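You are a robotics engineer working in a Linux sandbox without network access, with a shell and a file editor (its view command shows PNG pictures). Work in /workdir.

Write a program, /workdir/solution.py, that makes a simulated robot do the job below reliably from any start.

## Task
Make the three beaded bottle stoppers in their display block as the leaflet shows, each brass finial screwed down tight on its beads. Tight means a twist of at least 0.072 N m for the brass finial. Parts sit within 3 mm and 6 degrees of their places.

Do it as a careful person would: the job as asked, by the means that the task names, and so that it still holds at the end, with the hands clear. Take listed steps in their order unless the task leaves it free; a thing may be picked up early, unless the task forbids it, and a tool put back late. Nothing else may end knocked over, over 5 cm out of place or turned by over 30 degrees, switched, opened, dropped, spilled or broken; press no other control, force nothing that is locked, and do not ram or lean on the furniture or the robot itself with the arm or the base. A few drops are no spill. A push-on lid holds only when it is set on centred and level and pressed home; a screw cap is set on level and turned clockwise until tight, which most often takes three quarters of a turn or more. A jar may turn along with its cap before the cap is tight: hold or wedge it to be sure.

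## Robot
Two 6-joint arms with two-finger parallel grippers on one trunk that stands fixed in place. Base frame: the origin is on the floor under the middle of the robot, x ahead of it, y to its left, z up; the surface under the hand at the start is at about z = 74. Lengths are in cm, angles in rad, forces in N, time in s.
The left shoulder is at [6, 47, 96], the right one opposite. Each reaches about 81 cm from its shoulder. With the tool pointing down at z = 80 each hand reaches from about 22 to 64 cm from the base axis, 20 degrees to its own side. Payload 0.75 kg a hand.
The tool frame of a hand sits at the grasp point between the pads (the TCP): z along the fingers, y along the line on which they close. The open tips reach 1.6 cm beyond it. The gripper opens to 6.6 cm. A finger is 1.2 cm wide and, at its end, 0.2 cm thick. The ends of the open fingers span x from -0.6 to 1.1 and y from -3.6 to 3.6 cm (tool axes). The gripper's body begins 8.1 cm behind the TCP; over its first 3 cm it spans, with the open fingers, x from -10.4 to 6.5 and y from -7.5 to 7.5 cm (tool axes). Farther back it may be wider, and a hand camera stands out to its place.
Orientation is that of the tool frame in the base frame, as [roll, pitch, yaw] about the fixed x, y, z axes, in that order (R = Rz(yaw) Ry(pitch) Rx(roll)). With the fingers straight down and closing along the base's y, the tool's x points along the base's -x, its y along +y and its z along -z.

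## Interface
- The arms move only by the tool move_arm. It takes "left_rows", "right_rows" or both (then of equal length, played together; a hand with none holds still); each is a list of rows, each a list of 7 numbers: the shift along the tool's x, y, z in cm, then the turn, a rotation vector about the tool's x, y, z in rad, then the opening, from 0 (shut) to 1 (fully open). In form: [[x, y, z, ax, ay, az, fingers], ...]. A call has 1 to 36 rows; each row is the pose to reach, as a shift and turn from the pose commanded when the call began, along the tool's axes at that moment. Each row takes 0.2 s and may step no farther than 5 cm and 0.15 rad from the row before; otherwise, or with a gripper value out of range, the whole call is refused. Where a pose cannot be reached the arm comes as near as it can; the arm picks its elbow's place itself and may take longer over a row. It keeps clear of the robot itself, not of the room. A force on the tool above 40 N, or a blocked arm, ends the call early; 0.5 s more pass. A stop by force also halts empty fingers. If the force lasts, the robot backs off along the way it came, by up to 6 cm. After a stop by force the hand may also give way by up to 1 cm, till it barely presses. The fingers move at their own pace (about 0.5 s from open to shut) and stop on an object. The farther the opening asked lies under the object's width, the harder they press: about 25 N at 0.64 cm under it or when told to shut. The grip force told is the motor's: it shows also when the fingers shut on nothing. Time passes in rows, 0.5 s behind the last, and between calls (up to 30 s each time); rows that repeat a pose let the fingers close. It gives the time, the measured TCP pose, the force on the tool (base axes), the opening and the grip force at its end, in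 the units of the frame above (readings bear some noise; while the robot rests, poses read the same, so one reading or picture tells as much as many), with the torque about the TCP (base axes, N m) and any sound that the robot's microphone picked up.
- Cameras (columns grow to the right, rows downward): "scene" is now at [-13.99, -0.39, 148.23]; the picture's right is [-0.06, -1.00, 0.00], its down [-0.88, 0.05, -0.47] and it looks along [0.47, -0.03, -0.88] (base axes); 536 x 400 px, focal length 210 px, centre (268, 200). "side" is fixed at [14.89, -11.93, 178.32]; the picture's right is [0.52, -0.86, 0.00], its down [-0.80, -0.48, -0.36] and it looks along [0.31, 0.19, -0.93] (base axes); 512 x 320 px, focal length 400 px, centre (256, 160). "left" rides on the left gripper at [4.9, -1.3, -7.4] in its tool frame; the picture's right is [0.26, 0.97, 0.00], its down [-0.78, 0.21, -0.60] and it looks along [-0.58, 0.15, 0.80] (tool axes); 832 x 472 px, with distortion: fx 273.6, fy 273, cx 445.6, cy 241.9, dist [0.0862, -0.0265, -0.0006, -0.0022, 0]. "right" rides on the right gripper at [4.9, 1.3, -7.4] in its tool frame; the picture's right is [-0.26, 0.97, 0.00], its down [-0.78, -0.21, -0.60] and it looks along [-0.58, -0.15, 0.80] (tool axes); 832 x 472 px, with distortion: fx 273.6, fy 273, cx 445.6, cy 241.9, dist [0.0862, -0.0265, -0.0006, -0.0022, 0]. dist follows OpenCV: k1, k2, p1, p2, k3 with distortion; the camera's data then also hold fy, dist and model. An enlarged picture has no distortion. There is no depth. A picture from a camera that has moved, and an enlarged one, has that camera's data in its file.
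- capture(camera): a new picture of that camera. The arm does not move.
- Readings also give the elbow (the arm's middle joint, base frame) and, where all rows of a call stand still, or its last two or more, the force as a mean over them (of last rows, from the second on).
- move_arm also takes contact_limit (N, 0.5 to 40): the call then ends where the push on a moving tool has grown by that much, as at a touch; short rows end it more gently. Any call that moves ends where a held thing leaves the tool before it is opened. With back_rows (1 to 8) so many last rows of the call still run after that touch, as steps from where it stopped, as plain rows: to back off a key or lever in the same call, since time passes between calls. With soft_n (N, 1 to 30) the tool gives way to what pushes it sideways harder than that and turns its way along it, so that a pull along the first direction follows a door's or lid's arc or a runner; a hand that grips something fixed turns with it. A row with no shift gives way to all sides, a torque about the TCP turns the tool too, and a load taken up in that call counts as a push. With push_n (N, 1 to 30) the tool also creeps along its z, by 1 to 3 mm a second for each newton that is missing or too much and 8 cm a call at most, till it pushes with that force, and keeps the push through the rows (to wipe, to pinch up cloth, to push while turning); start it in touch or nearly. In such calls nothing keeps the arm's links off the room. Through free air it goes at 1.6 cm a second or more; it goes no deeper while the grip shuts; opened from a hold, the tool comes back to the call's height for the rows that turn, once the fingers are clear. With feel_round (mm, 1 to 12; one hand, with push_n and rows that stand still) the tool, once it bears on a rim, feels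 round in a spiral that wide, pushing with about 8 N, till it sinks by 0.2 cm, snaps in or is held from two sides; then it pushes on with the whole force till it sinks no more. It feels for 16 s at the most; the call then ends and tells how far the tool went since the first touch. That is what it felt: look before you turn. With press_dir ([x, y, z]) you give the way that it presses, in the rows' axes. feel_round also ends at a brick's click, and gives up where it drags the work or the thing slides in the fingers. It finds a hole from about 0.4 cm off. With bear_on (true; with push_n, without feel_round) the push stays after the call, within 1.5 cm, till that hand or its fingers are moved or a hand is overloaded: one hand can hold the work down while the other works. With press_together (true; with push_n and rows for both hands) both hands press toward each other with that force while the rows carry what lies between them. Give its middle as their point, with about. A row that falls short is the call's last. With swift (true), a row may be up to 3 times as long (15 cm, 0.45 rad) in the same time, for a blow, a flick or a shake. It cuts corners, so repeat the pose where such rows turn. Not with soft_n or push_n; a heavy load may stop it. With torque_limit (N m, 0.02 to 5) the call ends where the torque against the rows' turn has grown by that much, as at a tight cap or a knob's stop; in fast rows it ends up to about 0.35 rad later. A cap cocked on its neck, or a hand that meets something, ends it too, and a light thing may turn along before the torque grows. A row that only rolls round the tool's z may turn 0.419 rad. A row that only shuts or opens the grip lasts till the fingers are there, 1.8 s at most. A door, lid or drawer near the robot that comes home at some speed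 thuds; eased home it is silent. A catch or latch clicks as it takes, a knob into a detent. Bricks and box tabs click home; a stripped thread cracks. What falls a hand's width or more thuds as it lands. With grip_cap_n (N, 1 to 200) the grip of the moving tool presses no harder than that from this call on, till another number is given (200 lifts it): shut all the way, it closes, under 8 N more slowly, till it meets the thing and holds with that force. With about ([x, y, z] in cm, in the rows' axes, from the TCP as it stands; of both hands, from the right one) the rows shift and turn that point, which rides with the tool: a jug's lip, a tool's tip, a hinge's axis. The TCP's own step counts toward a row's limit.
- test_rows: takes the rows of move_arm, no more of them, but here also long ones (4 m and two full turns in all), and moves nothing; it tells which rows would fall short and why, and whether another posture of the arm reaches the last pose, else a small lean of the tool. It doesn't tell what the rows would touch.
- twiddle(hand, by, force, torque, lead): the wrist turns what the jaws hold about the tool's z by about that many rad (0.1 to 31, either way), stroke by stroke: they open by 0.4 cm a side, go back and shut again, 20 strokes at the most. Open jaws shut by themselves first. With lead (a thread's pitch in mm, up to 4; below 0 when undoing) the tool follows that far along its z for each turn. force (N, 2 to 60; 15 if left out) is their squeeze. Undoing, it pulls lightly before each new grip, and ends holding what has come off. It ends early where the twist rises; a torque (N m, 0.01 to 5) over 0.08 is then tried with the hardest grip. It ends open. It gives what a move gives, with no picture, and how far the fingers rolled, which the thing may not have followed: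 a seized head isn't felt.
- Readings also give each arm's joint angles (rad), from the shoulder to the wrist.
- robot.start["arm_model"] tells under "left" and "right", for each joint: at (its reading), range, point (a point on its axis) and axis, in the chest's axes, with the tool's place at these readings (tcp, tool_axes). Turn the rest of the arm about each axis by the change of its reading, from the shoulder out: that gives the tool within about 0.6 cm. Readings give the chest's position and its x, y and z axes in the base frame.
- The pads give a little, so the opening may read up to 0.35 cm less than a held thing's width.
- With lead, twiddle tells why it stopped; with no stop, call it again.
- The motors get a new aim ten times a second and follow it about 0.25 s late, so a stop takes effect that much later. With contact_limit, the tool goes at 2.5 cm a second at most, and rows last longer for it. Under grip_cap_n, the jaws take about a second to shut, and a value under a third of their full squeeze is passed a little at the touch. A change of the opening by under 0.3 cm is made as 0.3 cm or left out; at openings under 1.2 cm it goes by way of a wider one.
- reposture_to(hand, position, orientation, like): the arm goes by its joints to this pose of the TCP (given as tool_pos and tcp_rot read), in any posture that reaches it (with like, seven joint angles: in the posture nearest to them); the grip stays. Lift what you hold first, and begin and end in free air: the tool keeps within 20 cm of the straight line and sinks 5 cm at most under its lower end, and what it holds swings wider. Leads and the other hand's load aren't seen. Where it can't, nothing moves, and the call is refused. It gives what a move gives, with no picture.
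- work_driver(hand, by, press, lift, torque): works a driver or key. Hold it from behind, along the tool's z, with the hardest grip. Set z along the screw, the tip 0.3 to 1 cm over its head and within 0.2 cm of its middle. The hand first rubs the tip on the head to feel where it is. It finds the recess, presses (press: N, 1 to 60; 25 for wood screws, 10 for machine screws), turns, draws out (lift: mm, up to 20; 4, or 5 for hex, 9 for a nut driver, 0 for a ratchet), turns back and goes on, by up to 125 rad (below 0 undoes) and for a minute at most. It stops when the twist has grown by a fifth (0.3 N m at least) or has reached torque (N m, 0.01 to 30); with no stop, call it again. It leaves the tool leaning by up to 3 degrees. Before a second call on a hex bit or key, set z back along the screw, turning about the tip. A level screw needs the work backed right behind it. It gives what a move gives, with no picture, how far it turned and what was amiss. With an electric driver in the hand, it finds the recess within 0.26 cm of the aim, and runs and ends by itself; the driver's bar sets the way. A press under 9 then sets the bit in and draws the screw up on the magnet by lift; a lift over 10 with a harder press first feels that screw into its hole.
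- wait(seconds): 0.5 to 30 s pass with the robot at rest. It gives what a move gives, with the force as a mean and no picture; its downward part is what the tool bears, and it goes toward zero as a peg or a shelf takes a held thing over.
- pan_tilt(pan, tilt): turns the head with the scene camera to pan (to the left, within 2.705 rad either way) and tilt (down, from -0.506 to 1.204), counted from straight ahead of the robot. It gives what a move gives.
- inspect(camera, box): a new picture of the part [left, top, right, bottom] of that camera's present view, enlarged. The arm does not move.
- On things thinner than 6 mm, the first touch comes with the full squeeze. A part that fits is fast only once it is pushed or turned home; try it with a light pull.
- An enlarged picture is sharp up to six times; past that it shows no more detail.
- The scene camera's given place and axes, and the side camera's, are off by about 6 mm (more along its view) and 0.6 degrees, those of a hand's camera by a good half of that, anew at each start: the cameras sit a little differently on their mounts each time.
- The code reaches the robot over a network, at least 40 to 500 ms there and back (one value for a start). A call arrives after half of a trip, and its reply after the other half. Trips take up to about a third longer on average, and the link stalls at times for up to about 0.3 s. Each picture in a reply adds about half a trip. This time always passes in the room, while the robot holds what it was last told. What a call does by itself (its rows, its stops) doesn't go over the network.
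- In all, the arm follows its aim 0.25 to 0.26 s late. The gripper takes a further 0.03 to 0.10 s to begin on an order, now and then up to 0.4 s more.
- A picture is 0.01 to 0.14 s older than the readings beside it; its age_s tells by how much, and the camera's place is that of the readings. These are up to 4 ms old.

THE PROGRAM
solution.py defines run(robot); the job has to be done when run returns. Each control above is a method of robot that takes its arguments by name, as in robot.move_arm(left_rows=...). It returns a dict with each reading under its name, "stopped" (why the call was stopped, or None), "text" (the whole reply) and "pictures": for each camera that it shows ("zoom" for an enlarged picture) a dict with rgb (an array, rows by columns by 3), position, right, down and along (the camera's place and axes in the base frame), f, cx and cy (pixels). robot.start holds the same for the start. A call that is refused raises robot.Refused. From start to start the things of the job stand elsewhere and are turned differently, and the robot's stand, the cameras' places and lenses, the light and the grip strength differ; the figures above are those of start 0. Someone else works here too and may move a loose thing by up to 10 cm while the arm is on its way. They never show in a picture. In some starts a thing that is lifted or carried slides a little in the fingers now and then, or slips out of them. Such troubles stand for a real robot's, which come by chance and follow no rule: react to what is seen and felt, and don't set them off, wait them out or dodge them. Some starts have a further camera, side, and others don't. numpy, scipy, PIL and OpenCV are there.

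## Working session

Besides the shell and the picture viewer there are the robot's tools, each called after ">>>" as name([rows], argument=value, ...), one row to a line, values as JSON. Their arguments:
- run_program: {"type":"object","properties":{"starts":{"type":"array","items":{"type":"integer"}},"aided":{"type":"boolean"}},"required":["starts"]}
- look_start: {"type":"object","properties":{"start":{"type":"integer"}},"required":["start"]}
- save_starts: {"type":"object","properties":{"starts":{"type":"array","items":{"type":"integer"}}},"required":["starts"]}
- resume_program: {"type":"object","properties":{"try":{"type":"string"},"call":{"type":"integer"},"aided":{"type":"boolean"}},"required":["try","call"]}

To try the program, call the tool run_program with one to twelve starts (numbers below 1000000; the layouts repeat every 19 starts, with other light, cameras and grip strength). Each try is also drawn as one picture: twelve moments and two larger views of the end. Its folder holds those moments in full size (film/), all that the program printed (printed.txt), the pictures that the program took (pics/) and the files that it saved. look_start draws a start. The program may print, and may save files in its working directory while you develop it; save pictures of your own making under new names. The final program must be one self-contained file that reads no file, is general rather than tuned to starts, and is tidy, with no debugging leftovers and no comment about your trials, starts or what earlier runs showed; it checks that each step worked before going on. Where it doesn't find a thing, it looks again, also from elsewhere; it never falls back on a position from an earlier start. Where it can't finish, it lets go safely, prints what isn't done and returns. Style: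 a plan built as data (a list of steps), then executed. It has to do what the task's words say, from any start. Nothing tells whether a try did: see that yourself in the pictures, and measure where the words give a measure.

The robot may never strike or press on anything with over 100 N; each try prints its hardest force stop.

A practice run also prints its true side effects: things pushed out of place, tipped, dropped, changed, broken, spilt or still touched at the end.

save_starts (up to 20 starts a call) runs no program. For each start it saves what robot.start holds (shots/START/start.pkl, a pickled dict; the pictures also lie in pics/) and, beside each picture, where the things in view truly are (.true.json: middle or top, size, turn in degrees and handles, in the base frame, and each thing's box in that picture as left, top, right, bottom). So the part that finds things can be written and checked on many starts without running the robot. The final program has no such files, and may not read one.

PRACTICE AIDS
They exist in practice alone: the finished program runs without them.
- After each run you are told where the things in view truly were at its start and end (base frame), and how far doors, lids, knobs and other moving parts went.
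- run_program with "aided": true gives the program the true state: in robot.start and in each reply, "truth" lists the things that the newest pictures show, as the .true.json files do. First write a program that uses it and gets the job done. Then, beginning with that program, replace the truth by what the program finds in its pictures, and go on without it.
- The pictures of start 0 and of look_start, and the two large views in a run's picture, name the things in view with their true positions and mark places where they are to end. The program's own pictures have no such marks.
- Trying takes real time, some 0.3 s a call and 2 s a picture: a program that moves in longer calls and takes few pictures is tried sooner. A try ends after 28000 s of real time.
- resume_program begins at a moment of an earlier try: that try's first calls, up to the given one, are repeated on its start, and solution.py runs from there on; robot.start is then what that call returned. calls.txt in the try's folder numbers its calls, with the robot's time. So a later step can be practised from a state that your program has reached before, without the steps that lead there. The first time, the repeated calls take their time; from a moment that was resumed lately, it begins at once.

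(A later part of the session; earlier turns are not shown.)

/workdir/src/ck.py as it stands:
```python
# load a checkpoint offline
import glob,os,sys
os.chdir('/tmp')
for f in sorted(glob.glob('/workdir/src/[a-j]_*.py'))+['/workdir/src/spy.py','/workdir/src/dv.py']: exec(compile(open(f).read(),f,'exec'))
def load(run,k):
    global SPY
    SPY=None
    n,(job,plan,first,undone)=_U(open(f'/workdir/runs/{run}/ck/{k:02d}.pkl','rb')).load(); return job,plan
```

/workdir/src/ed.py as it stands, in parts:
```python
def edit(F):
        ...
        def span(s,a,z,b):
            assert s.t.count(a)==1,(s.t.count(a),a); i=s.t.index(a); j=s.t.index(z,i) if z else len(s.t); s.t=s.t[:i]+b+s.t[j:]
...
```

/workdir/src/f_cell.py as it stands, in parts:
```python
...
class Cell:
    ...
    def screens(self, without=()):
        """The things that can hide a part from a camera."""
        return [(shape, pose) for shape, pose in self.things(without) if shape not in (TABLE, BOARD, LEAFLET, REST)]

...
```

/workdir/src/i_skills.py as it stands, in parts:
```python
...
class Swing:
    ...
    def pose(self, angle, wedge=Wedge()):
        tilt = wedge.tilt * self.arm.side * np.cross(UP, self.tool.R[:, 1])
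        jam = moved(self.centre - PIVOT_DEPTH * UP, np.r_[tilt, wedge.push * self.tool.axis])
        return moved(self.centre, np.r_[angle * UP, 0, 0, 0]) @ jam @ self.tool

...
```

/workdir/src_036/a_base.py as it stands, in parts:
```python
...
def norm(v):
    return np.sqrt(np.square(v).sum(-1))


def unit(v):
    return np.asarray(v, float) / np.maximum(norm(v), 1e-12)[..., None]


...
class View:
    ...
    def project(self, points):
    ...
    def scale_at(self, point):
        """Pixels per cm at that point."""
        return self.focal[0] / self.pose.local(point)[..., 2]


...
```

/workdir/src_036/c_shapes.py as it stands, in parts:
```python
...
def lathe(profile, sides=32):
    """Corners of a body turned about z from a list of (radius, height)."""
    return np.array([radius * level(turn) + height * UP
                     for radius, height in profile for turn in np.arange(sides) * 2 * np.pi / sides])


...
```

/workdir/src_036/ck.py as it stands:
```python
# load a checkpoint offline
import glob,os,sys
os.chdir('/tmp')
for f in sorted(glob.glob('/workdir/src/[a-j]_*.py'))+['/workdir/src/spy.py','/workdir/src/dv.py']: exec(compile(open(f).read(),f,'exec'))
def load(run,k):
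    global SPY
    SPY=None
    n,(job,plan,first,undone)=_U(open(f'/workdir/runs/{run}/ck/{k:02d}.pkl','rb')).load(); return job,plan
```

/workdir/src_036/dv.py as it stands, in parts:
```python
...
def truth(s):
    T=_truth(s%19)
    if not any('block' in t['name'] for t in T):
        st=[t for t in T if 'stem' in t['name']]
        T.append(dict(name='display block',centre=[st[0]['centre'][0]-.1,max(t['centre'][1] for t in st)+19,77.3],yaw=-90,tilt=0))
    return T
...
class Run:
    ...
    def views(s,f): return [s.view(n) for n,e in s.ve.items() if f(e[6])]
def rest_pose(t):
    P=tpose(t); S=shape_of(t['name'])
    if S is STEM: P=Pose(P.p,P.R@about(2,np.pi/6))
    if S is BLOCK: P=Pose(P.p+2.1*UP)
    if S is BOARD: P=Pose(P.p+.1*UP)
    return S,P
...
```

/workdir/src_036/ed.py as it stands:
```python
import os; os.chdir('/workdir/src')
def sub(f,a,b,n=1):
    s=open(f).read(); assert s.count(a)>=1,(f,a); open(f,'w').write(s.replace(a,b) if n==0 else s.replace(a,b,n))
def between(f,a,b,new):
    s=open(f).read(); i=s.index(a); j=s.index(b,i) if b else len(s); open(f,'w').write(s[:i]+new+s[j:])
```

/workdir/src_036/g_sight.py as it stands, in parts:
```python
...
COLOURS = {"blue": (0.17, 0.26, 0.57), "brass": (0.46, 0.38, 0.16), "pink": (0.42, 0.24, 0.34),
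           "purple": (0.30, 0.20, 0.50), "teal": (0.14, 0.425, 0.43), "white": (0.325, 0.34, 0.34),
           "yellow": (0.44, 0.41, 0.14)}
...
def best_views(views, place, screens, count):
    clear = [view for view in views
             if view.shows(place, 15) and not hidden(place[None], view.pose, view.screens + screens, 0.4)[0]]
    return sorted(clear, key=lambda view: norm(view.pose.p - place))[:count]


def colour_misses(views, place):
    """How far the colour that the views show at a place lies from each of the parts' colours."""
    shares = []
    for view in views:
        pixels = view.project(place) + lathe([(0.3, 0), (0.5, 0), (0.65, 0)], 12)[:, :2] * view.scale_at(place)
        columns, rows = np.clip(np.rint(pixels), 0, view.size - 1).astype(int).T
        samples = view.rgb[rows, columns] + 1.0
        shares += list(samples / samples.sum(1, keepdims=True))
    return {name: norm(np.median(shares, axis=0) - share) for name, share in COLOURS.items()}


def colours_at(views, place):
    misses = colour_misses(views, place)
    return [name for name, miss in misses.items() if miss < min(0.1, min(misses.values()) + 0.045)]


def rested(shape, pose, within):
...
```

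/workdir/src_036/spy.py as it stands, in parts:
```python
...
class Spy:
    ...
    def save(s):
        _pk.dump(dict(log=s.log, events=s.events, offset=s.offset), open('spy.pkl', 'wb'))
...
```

```bash
cd /workdir/src; cat > t38.py <<'E'
exec(open('/workdir/src/ck.py').read())
job,plan=load('038_start72',0); cell=job.cell
R=Run('038_start72'); V=R.views(lambda t:t=='survey')
print(cell.board.p, cell.board.R[:,0], [ (t['name'],t['centre']) for t in truth(72) if 'round' in t['name']])
place=np.array([65.25,20.75,76.03])
near=best_views(V,place,cell.screens([p for p in cell.parts if p.colour=='white']),6)
ims=[]
for v in near:
    u=v.project(place); print(v.call,v.pose.p,u,{k:round(m,2) for k,m in colour_misses([v],place).items()})
    im=v.rgb.copy()
    for px in v.project(place) + lathe([(0.3, 0), (0.5, 0), (0.65, 0)], 12)[:, :2] * v.scale_at(place): pass
    x,y=np.rint(u).astype(int); im=cv2.copyMakeBorder(im,40,40,40,40,0)[y:y+80,x:x+80]; ims.append(cv2.resize(im,None,fx=3,fy=3,interpolation=cv2.INTER_CUBIC))
Image.fromarray(np.hstack(ims)).save('/tmp/s.png')
E
python3 t38.py
```

```text
[50.39 -4.48 75.13] [ 1.   -0.01  0.  ] [('blue round bead', [49.1, 18.2, 76.1]), ('white round bead', [45.6, -0.7, 76.1]), ('yellow round bead', [65.5, 20.9, 76.1])]
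17 [ 56.3  34.2 101.6] [535.54 121.53] {'blue': 0.4, 'brass': 0.12, 'pink': 0.16, 'purple': 0.31, 'teal': 0.3, 'white': 0.11, 'yellow': 0.13}
23 [41.08 26.54 94.77] [649.15 113.17] {'blue': 0.35, 'brass': 0.17, 'pink': 0.14, 'purple': 0.26, 'teal': 0.27, 'white': 0.06, 'yellow': 0.18}
31 [36.24 17.32 99.87] [623.69  60.96] {'blue': 0.34, 'brass': 0.17, 'pink': 0.14, 'purple': 0.26, 'teal': 0.26, 'white': 0.06, 'yellow': 0.19}
25 [34.22 14.84 98.1 ] [727.2  164.32] {'blue': 0.37, 'brass': 0.15, 'pink': 0.15, 'purple': 0.28, 'teal': 0.28, 'white': 0.08, 'yellow': 0.16}
33 [ 36.56  26.54 104.59] [438.92 166.96] {'blue': 0.37, 'brass': 0.15, 'pink': 0.15, 'purple': 0.28, 'teal': 0.28, 'white': 0.08, 'yellow': 0.16}
21 [ 35.17  31.21 102.01] [629.85 228.85] {'blue': 0.35, 'brass': 0.17, 'pink': 0.14, 'purple': 0.27, 'teal': 0.27, 'white': 0.06, 'yellow': 0.18}
```

View /tmp/s.png

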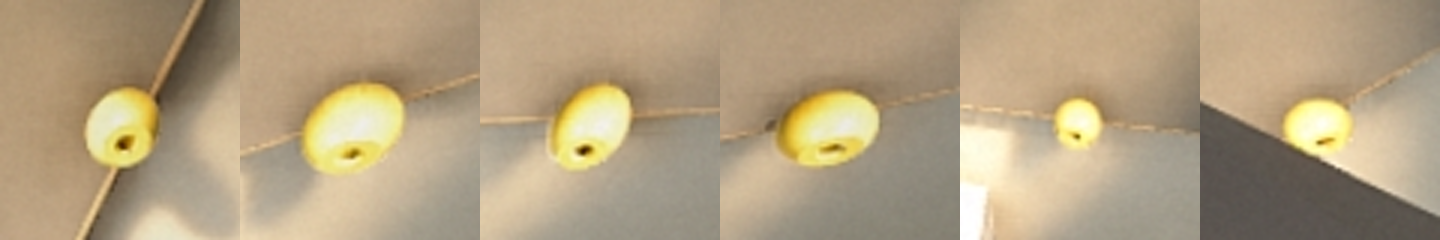

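```bash
cd /workdir/src; ls ../runs | tr '\n' ' '; cat > t39.py <<'E'
exec(open('/workdir/src/ck.py').read())
import json
out=[]
runs=sorted(os.path.basename(os.path.dirname(os.path.dirname(f))) for f in glob.glob('/workdir/runs/*/ck/00.pkl'))
seen=set()
for run in runs[::-1]:
    s=int(run.split('start')[1].split('_')[0])
    if s in seen: continue
    try:
        R=Run(run)
        if R.off: continue
        ns=[n for n,e in R.ve.items() if e[6]=='survey']
        V=[R.view(n) for n in ns]
    except Exception as e: print(run,e); continue
    seen.add(s)
    T=truth(s); blk=[rest_pose(t) for t in T if 'block' in t['name']]
    for t in T:
        if 'bead' in t['name'] or 'finial' in t['name']:
            place=np.array(t['centre'],float); near=best_views(V,place,blk,4); S=[]
            for view in near:
                pixels = view.project(place) + lathe([(0.3, 0), (0.5, 0), (0.65, 0)], 12)[:, :2] * view.scale_at(place)
                columns, rows = np.clip(np.rint(pixels), 0, view.size - 1).astype(int).T
                S.append(view.rgb[rows, columns])
            out.append((s,t['name'],np.array(S)))
    print(run,len(V),end='; ',flush=True)
pickle.dump(out,open('/workdir/dev/colours.pkl','wb'))
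E
time python3 t39.py
```

```text
002_start3 003_start0 004_start3 005_start10 005_start3 005_start4 006_start3 007_start3 008_start3 009_start3 010_start3 011_start3 012_start3 013_start3 014_start3 015_start3 016_start3 017_start3 018_start3 019_start3 020_start3 021_start0 021_start5 022_start19 022_start20 022_start26 022_start28 022_start31 022_start36 023_start38 023_start42 024_start42 025_start42 026_start42 027_start42 028_start42 029_start42 030_start42 031_start42 032_start42 033_start42 034_start42 035_start42 036_start57 036_start58 036_start59 036_start61 036_start66 036_start69 037_start57 037_start58 037_start66 038_start57 038_start58 038_start60 038_start63 038_start64 038_start65 038_start66 038_start72 038_start74 038_start74 40; 038_start72 40; 038_start66 40; 038_start65 40; 038_start64 40; 038_start63 40; 038_start60 40; 038_start58 40; 038_start57 40; 036_start69 38; 036_start61 38; 036_start59 38; 023_start42 38; 023_start38 38; 
real	0m15.694s
user	0m14.863s
sys	0m0.502s
```

```bash
cd /workdir/src; cat > t40.py <<'E'
exec(open('/workdir/src/ck.py').read())
D=pickle.load(open('/workdir/dev/colours.pkl','rb'))
names=list(COLOURS); B=np.array([COLOURS[n] for n in names])
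def old(S):
    S=S.reshape(-1,3)+1.; return norm(np.median(S/S.sum(1,keepdims=True),axis=0)-B)
def new(S,top=2.2):
    S=S.reshape(-1,3)+1.; sh=S/S.sum(1,keepdims=True)
    # for each colour: brightness from the channel that clips last
    out=[]
    for b in B:
        k=b.argmin(); gain=np.minimum(S[:,k]/b[k],top*256/b.max())
        pred=np.minimum(gain[:,None]*b,256); pred/=pred.sum(1,keepdims=True)
        pred=np.where(S.max(1,keepdims=True)>235,pred,b)
        out.append(norm(np.median(sh-pred,axis=0)))
    return np.array(out)
def dark(S):
    S=S.reshape(-1,3)+1.; S=S[S.max(1)<=max(235,np.percentile(S.max(1),25))]; return norm(np.median(S/S.sum(1,keepdims=True),axis=0)-B)
for f in (old,new,dark):
    print(f.__name__)
    for c in names:
        M=np.array([f(S) for s,n,S in D if n.startswith(c)]); k=names.index(c); o=np.delete(M,k,1)
        print('  %-7s n=%d own med %.3f max %.3f  margin min %s'%(c,len(M),np.median(M[:,k]),M[:,k].max(),np.sort(o.min(1)-M[:,k])[:4].round(3)), [np.delete(names,k)[j] for j in o.argmin(1)[np.argsort(o.min(1)-M[:,k])[:3]]])
for s,n,S in D:
    if n.startswith('yellow'): print(s,np.median(S.reshape(-1,3),0),end=' ')
print()
for s,n,S in D:
    if n.startswith('white r'): print(s,np.median(S.reshape(-1,3),0),end=' ')
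E
python3 t40.py
```

```text
old
  blue    n=14 own med 0.008 max 0.112  margin min [-0.    0.09  0.11  0.12] ['purple', 'purple', 'purple']
  brass   n=40 own med 0.019 max 0.126  margin min [-0.02 -0.    0.01  0.02] ['white', 'white', 'yellow']
  pink    n=28 own med 0.019 max 0.047  margin min [0.05 0.05 0.05 0.06] ['white', 'white', 'white']
  purple  n=14 own med 0.028 max 0.041  margin min [0.12 0.13 0.13 0.13] ['blue', 'blue', 'blue']
  teal    n=28 own med 0.024 max 0.111  margin min [0.   0.07 0.08 0.11] ['white', 'white', 'white']
  white   n=28 own med 0.006 max 0.020  margin min [0.11 0.11 0.12 0.12] ['pink', 'pink', 'pink']
  yellow  n=14 own med 0.019 max 0.168  margin min [-0.1   0.01  0.01  0.01] ['white', 'brass', 'brass']
new
  blue    n=14 own med 0.007 max 0.112  margin min [-0.    0.09  0.12  0.15] ['purple', 'purple', 'purple']
  brass   n=40 own med 0.016 max 0.091  margin min [0.01 0.01 0.02 0.02] ['white', 'yellow', 'yellow']
  pink    n=28 own med 0.016 max 0.047  margin min [0.01 0.02 0.04 0.06] ['purple', 'purple', 'purple']
  purple  n=14 own med 0.027 max 0.041  margin min [0.12 0.13 0.13 0.13] ['blue', 'blue', 'blue']
  teal    n=28 own med 0.024 max 0.111  margin min [0.   0.07 0.08 0.11] ['white', 'white', 'white']
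  white   n=28 own med 0.004 max 0.020  margin min [0. 0. 0. 0.] ['pink', 'pink', 'pink']
  yellow  n=14 own med 0.015 max 0.061  margin min [-0.02  0.01  0.01  0.01] ['brass', 'brass', 'brass']
dark
  blue    n=14 own med 0.010 max 0.112  margin min [-0.    0.09  0.12  0.15] ['purple', 'purple', 'purple']
  brass   n=40 own med 0.017 max 0.106  margin min [0.01 0.01 0.01 0.02] ['yellow', 'yellow', 'yellow']
  pink    n=28 own med 0.019 max 0.077  margin min [0.07 0.07 0.1  0.1 ] ['white', 'white', 'white']
  purple  n=14 own med 0.027 max 0.041  margin min [0.12 0.13 0.13 0.13] ['blue', 'blue', 'blue']
  teal    n=28 own med 0.024 max 0.112  margin min [-0.    0.07  0.08  0.11] ['white', 'white', 'white']
  white   n=28 own med 0.006 max 0.022  margin min [0.1  0.11 0.11 0.12] ['pink', 'pink', 'pink']
  yellow  n=14 own med 0.028 max 0.080  margin min [-0.01  0.01  0.01  0.01] ['brass', 'brass', 'brass']
74 [181.  157.5  37.5] 72 [237.5 234.  182. ] 66 [162.5 145.5  40. ] 65 [240.5 226.5  85.5] 64 [246.5 229.   80. ] 63 [235.  213.5  68.5] 60 [191. 172.  61.] 58 [173.5 158.5  58. ] 57 [202.  177.5  51. ] 69 [181.  165.   54.5] 61 [161.5 145.5  45. ] 59 [199.  171.5  39. ] 42 [162.5 147.5  47. ] 38 [225.  202.   65.5] 
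74 [190. 198. 186.] 72 [242.  239.5 238. ] 66 [160. 169. 165.] 65 [253. 254. 255.] 64 [167.  172.5 174. ] 63 [221.5 232.  231. ] 60 [238.  247.5 248. ] 58 [157. 164. 163.] 57 [251.5 253.  252.5] 69 [237.  236.5 234. ] 61 [188.5 200.  201. ] 59 [250.  251.5 245. ] 42 [168.5 180.  185. ] 38 [233. 241. 240.] 
```

```bash
cd /workdir/src; cat >> t40.py <<'E'
print()
for s,n,S in D:
    k=names.index(n.split()[0]); m=dark(S)
    if m[k]>.05: print(s,n,m.round(2),[np.median(x,0) for x in S])
E
python3 t40.py | tail -n +27; grep -n "spot?" ../runs/038_start*/log.txt | awk '$2==84 || $2==85' | grep -v "'brass'\]" | grep "\['[a-z]*', " | grep -v "brass', 'yellow" | head
```

```text
74 yellow round bead [0.58 0.06 0.3  0.48 0.47 0.29 0.05] [array([212., 182.,  52.]), array([167. , 144. ,  34.5]), array([185., 158.,  30.]), array([164.5, 140.5,  44. ])]
72 yellow round bead [0.45 0.07 0.2  0.36 0.35 0.16 0.08] [array([232. , 220.5, 118. ]), array([239. , 237. , 191.5]), array([241. , 239. , 198.5]), array([235. , 233. , 180.5])]
66 yellow round bead [0.58 0.08 0.31 0.49 0.47 0.3  0.06] [array([224.5, 203. ,  44. ]), array([155. , 137.5,  28. ]), array([217. , 191. ,  54.5]), array([131.5, 117.5,  29. ])]
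65 blue round bead [0.06 0.58 0.4  0.21 0.26 0.35 0.59] [array([101.5, 151.5, 252. ]), array([ 59.5, 105. , 248. ]), array([ 53. , 100. , 235.5]), array([ 72.5, 108.5, 233.5])]
65 brass finial [0.41 0.11 0.16 0.32 0.32 0.12 0.12] [array([147. , 134. ,  83.5]), array([153., 156., 146.]), array([145. , 140.5, 101.5]), array([175. , 165.5, 109. ])]
65 brass finial [0.42 0.1  0.17 0.33 0.33 0.13 0.11] [array([155. , 138.5,  93. ]), array([161.5, 155. , 110.5]), array([155. , 149. , 123.5]), array([147. , 141. , 111.5])]
64 teal barrel bead [0.21 0.37 0.29 0.25 0.05 0.17 0.37] [array([ 62. , 143.5, 146.5]), array([ 56.5, 126.5, 129.5]), array([ 51. , 114.5, 114.5]), array([ 49., 115., 119.])]
63 teal barrel bead [0.22 0.36 0.28 0.24 0.07 0.15 0.36] [array([ 64., 120., 121.]), array([ 78.5, 121.5, 122. ]), array([ 60. , 130.5, 133. ]), array([ 55., 116., 118.])]
58 blue round bead [0.11 0.4  0.24 0.11 0.18 0.18 0.42] [array([ 59.,  77., 129.]), array([ 59. ,  80.5, 153. ]), array([ 61.5,  85. , 143.5]), array([ 58.,  73., 117.])]
58 teal barrel bead [0.23 0.32 0.24 0.23 0.11 0.11 0.32] [array([ 64.5, 100.5, 101.5]), array([ 71.5, 103.5,  93. ]), array([ 60.5, 124. , 120.5]), array([ 77. , 130.5, 128. ])]
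57 pink cube bead [0.38 0.17 0.06 0.25 0.35 0.13 0.2 ] [array([254., 176., 239.]), array([254.5, 170. , 234. ]), array([253., 184., 245.]), array([214. , 159.5, 180. ])]
69 pink cube bead [0.41 0.22 0.08 0.27 0.42 0.2  0.25] [array([254. , 149.5, 193.5]), array([204.5,  89.5, 125.5]), array([231.5, 132.5, 168.5]), array([210. ,  95.5, 134.5])]
69 teal barrel bead [0.22 0.35 0.27 0.23 0.08 0.14 0.35] [array([ 47., 111., 118.]), array([ 48., 116., 117.]), array([ 54., 110., 109.]), array([ 86., 108., 103.])]
59 brass finial [0.43 0.08 0.16 0.33 0.35 0.15 0.11] [array([107.5,  87.5,  58. ]), array([170., 137., 103.]), array([182. , 151. , 107.5]), array([160.5, 132.5,  78.5])]
59 yellow round bead [0.59 0.08 0.31 0.5  0.48 0.3  0.07] [array([226.5, 197. ,  53.5]), array([171. , 144.5,  32.5]), array([207.5, 178. ,  37. ]), array([193. , 169. ,  43.5])]
38 pink cube bead [0.37 0.18 0.05 0.25 0.34 0.12 0.21] [array([239., 164., 217.]), array([241., 156., 210.]), array([242. , 176.5, 223.5]), array([145.5, 101.5, 107. ])]
../runs/038_start65/log.txt:19:  84  106.3 spot? [54.25 -9.25 79.81] 0.24 ['pink', 'white'] {'round': 0.1, 'barrel': 0.08, 'cube': 0.16}
../runs/038_start65/log.txt:20:  84  106.3 spot? [50.25 -9.   79.81] 0.16 ['pink', 'white'] {'round': 0.1, 'barrel': 0.07, 'cube': 0.17}
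../runs/038_start65/log.txt:21:  84  106.3 spot? [50.5  10.25 79.81] 0.16 ['pink', 'white'] {'round': 0.08, 'barrel': 0.13, 'cube': 0.22}
```

```bash
cd /workdir/src; cat > /tmp/e.py <<'E'
exec(open('/workdir/src/ed.py').read())
with edit('g_sight.py') as e:
    e.span('def colour_misses(views, place):','def colours_at','''def colour_misses(views, place):
    """How far the colour at a place lies from each of the parts' colours, which glare may wash out."""
    samples = []
    for view in views:
        pixels = view.project(place) + lathe([(0.3, 0), (0.5, 0), (0.65, 0)], 12)[:, :2] * view.scale_at(place)
        columns, rows = np.clip(np.rint(pixels), 0, view.size - 1).astype(int).T
        samples.append(view.rgb[rows, columns] + 1.0)
    samples = np.concatenate(samples)
    samples = samples[samples.max(1) <= max(235, np.percentile(samples.max(1), 25))]
    tint = np.median(samples / samples.sum(1, keepdims=True), axis=0) - COLOURS["white"]
    pure = np.array(list(COLOURS.values())) - COLOURS["white"]
    strengths = np.clip(unit(pure) @ tint, 0.09, 1.2 * norm(pure))
    return dict(zip(COLOURS, norm(tint - strengths[:, None] * unit(pure))))


''')
E
cat ed.py; python3 /tmp/e.py; grep -n -A8 "^def colours_at" g_sight.py; cat > t41.py <<'E'
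exec(open('/workdir/src/ck.py').read())
D=pickle.load(open('/workdir/dev/colours.pkl','rb'))
names=list(COLOURS)
def f(S):
    samples=S.reshape(-1,3)+1.
    samples = samples[samples.max(1) <= max(235, np.percentile(samples.max(1), 25))]
    tint = np.median(samples / samples.sum(1, keepdims=True), axis=0) - COLOURS["white"]
    pure = np.array(list(COLOURS.values())) - COLOURS["white"]
    strengths = np.clip(unit(pure) @ tint, 0.09, 1.2 * norm(pure))
    return norm(tint - strengths[:, None] * unit(pure))
for single in (0,1):
  for c in names:
    M=np.array([f(x) for s,n,S in D if n.startswith(c) for x in (S if single else [S])]); k=names.index(c); o=np.delete(M,k,1)
    print('  %-7s n=%d own med %.3f max %.3f  margin min %s'%(c,len(M),np.median(M[:,k]),M[:,k].max(),np.sort(o.min(1)-M[:,k])[:4].round(3)), [np.delete(names,k)[j] for j in o.argmin(1)[np.argsort(o.min(1)-M[:,k])[:3]]])
E
python3 t41.py; grep -n "STEP 1[7-9]" -A12 ../runs/038_start74/log.txt | cut -c1-220 | tail -50; grep "brass finial (" ../runs/038_start74/log.txt
```

```text
def edit(F):
    class E:
        def __enter__(s): s.t=open('/workdir/src/'+F).read(); return s
        def __exit__(s,k,*a):
            if k is None: open('/workdir/src/'+F,'w').write(s.t)
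        def __call__(s,a,b):
            assert s.t.count(a)==1,(s.t.count(a),a); s.t=s.t.replace(a,b)
        def span(s,a,z,b):
            assert s.t.count(a)==1,(s.t.count(a),a); i=s.t.index(a); j=s.t.index(z,i) if z else len(s.t); s.t=s.t[:i]+b+s.t[j:]
    return E()
73:def colours_at(views, place):
74-    misses = colour_misses(views, place)
75-    return [name for name, miss in misses.items() if miss < min(0.1, min(misses.values()) + 0.045)]
76-
77-
78-def rested(shape, pose, within):
79-    """The pose stood up or laid level if it is within that angle of it, and with its y axis level."""
80-    axes = pose.R @ about(0, np.pi) if shape.reversible and pose.axis[2] < 0 else pose.R
81-    tilt = angle_between(axes[:, 2], UP)
  blue    n=14 own med 0.003 max 0.012  margin min [0.08 0.13 0.14 0.15] ['purple', 'purple', 'purple']
  brass   n=40 own med 0.004 max 0.021  margin min [0.01 0.01 0.01 0.01] ['yellow', 'yellow', 'yellow']
  pink    n=28 own med 0.013 max 0.058  margin min [0.04 0.05 0.09 0.09] ['brass', 'brass', 'brass']
  purple  n=14 own med 0.007 max 0.028  margin min [0.08 0.09 0.09 0.1 ] ['blue', 'blue', 'blue']
  teal    n=28 own med 0.004 max 0.033  margin min [0.08 0.1  0.11 0.12] ['blue', 'blue', 'blue']
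  white   n=28 own med 0.006 max 0.022  margin min [0.05 0.05 0.06 0.06] ['brass', 'yellow', 'yellow']
  yellow  n=14 own med 0.014 max 0.026  margin min [0.   0.01 0.01 0.01] ['brass', 'brass', 'brass']
  blue    n=56 own med 0.005 max 0.028  margin min [0.08 0.08 0.09 0.09] ['purple', 'purple', 'purple']
  brass   n=160 own med 0.005 max 0.040  margin min [-0.01  0.    0.    0.01] ['yellow', 'yellow', 'yellow']
  pink    n=112 own med 0.014 max 0.062  margin min [0.03 0.05 0.05 0.05] ['brass', 'brass', 'brass']
  purple  n=56 own med 0.007 max 0.034  margin min [0.06 0.07 0.07 0.07] ['blue', 'blue', 'blue']
  teal    n=112 own med 0.007 max 0.062  margin min [-0.03 -0.01  0.08  0.09] ['white', 'white', 'blue']
  white   n=112 own med 0.008 max 0.046  margin min [0.   0.01 0.03 0.03] ['brass', 'brass', 'brass']
  yellow  n=56 own med 0.015 max 0.034  margin min [-0.02 -0.01 -0.   -0.  ] ['brass', 'brass', 'brass']
898: 837 1537.5 ==== STEP 17 put on the brass finial (right stopper) cpu 269
899- 837 1537.5 TROUBLE put on the brass finial (right stopper) there is no way to move the brass finial
900- 837 1537.5 TROUBLE put on the brass finial (right stopper) there is no way to move the brass finial
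901- 837 1537.5 TROUBLE put on the brass finial (right stopper) there is no way to move the brass finial
902- 837 1537.5 TROUBLE put on the brass finial (right stopper) there is no way to move the brass finial
903- 837 1537.5 TROUBLE put on the brass finial (right stopper) there is no way to move the brass finial
904- 837 1537.5 TROUBLE put on the brass finial (right stopper) there is no way to move the brass finial
905: 837 1537.5 ==== STEP 18 screw down the brass finial (right stopper) cpu 288
906: 837 1537.5 ==== STEP 19 stand clear cpu 288
907- 839 1564.8 ==== END
  84  118.6    brass finial (array([ 55.09, -35.25,  75.73]), array([ 0.,  0., -1.]))
  84  118.6    brass finial (array([ 46.65, -39.64,  74.87]), array([ 0.1 , -0.99,  0.  ]))
  84  118.6    brass finial (array([ 43.39, -35.34,  76.23]), array([0., 0., 1.]))
 203  340.7 ==== STEP 5 put on the brass finial (middle stopper) cpu 95
 221  389.5 ==== STEP 6 screw down the brass finial (middle stopper) cpu 119
 521  926.6 ==== STEP 11 put on the brass finial (left stopper) cpu 173
 555 1025.9 ==== STEP 12 screw down the brass finial (left stopper) cpu 223
 837 1537.5 ==== STEP 17 put on the brass finial (right stopper) cpu 269
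 837 1537.5 TROUBLE put on the brass finial (right stopper) there is no way to move the brass finial
 837 1537.5 TROUBLE put on the brass finial (right stopper) there is no way to move the brass finial
 837 1537.5 TROUBLE put on the brass finial (right stopper) there is no way to move the brass finial
 837 1537.5 TROUBLE put on the brass finial (right stopper) there is no way to move the brass finial
 837 1537.5 TROUBLE put on the brass finial (right stopper) there is no way to move the brass finial
 837 1537.5 TROUBLE put on the brass finial (right stopper) there is no way to move the brass finial
 837 1537.5 ==== STEP 18 screw down the brass finial (right stopper) cpu 288
```

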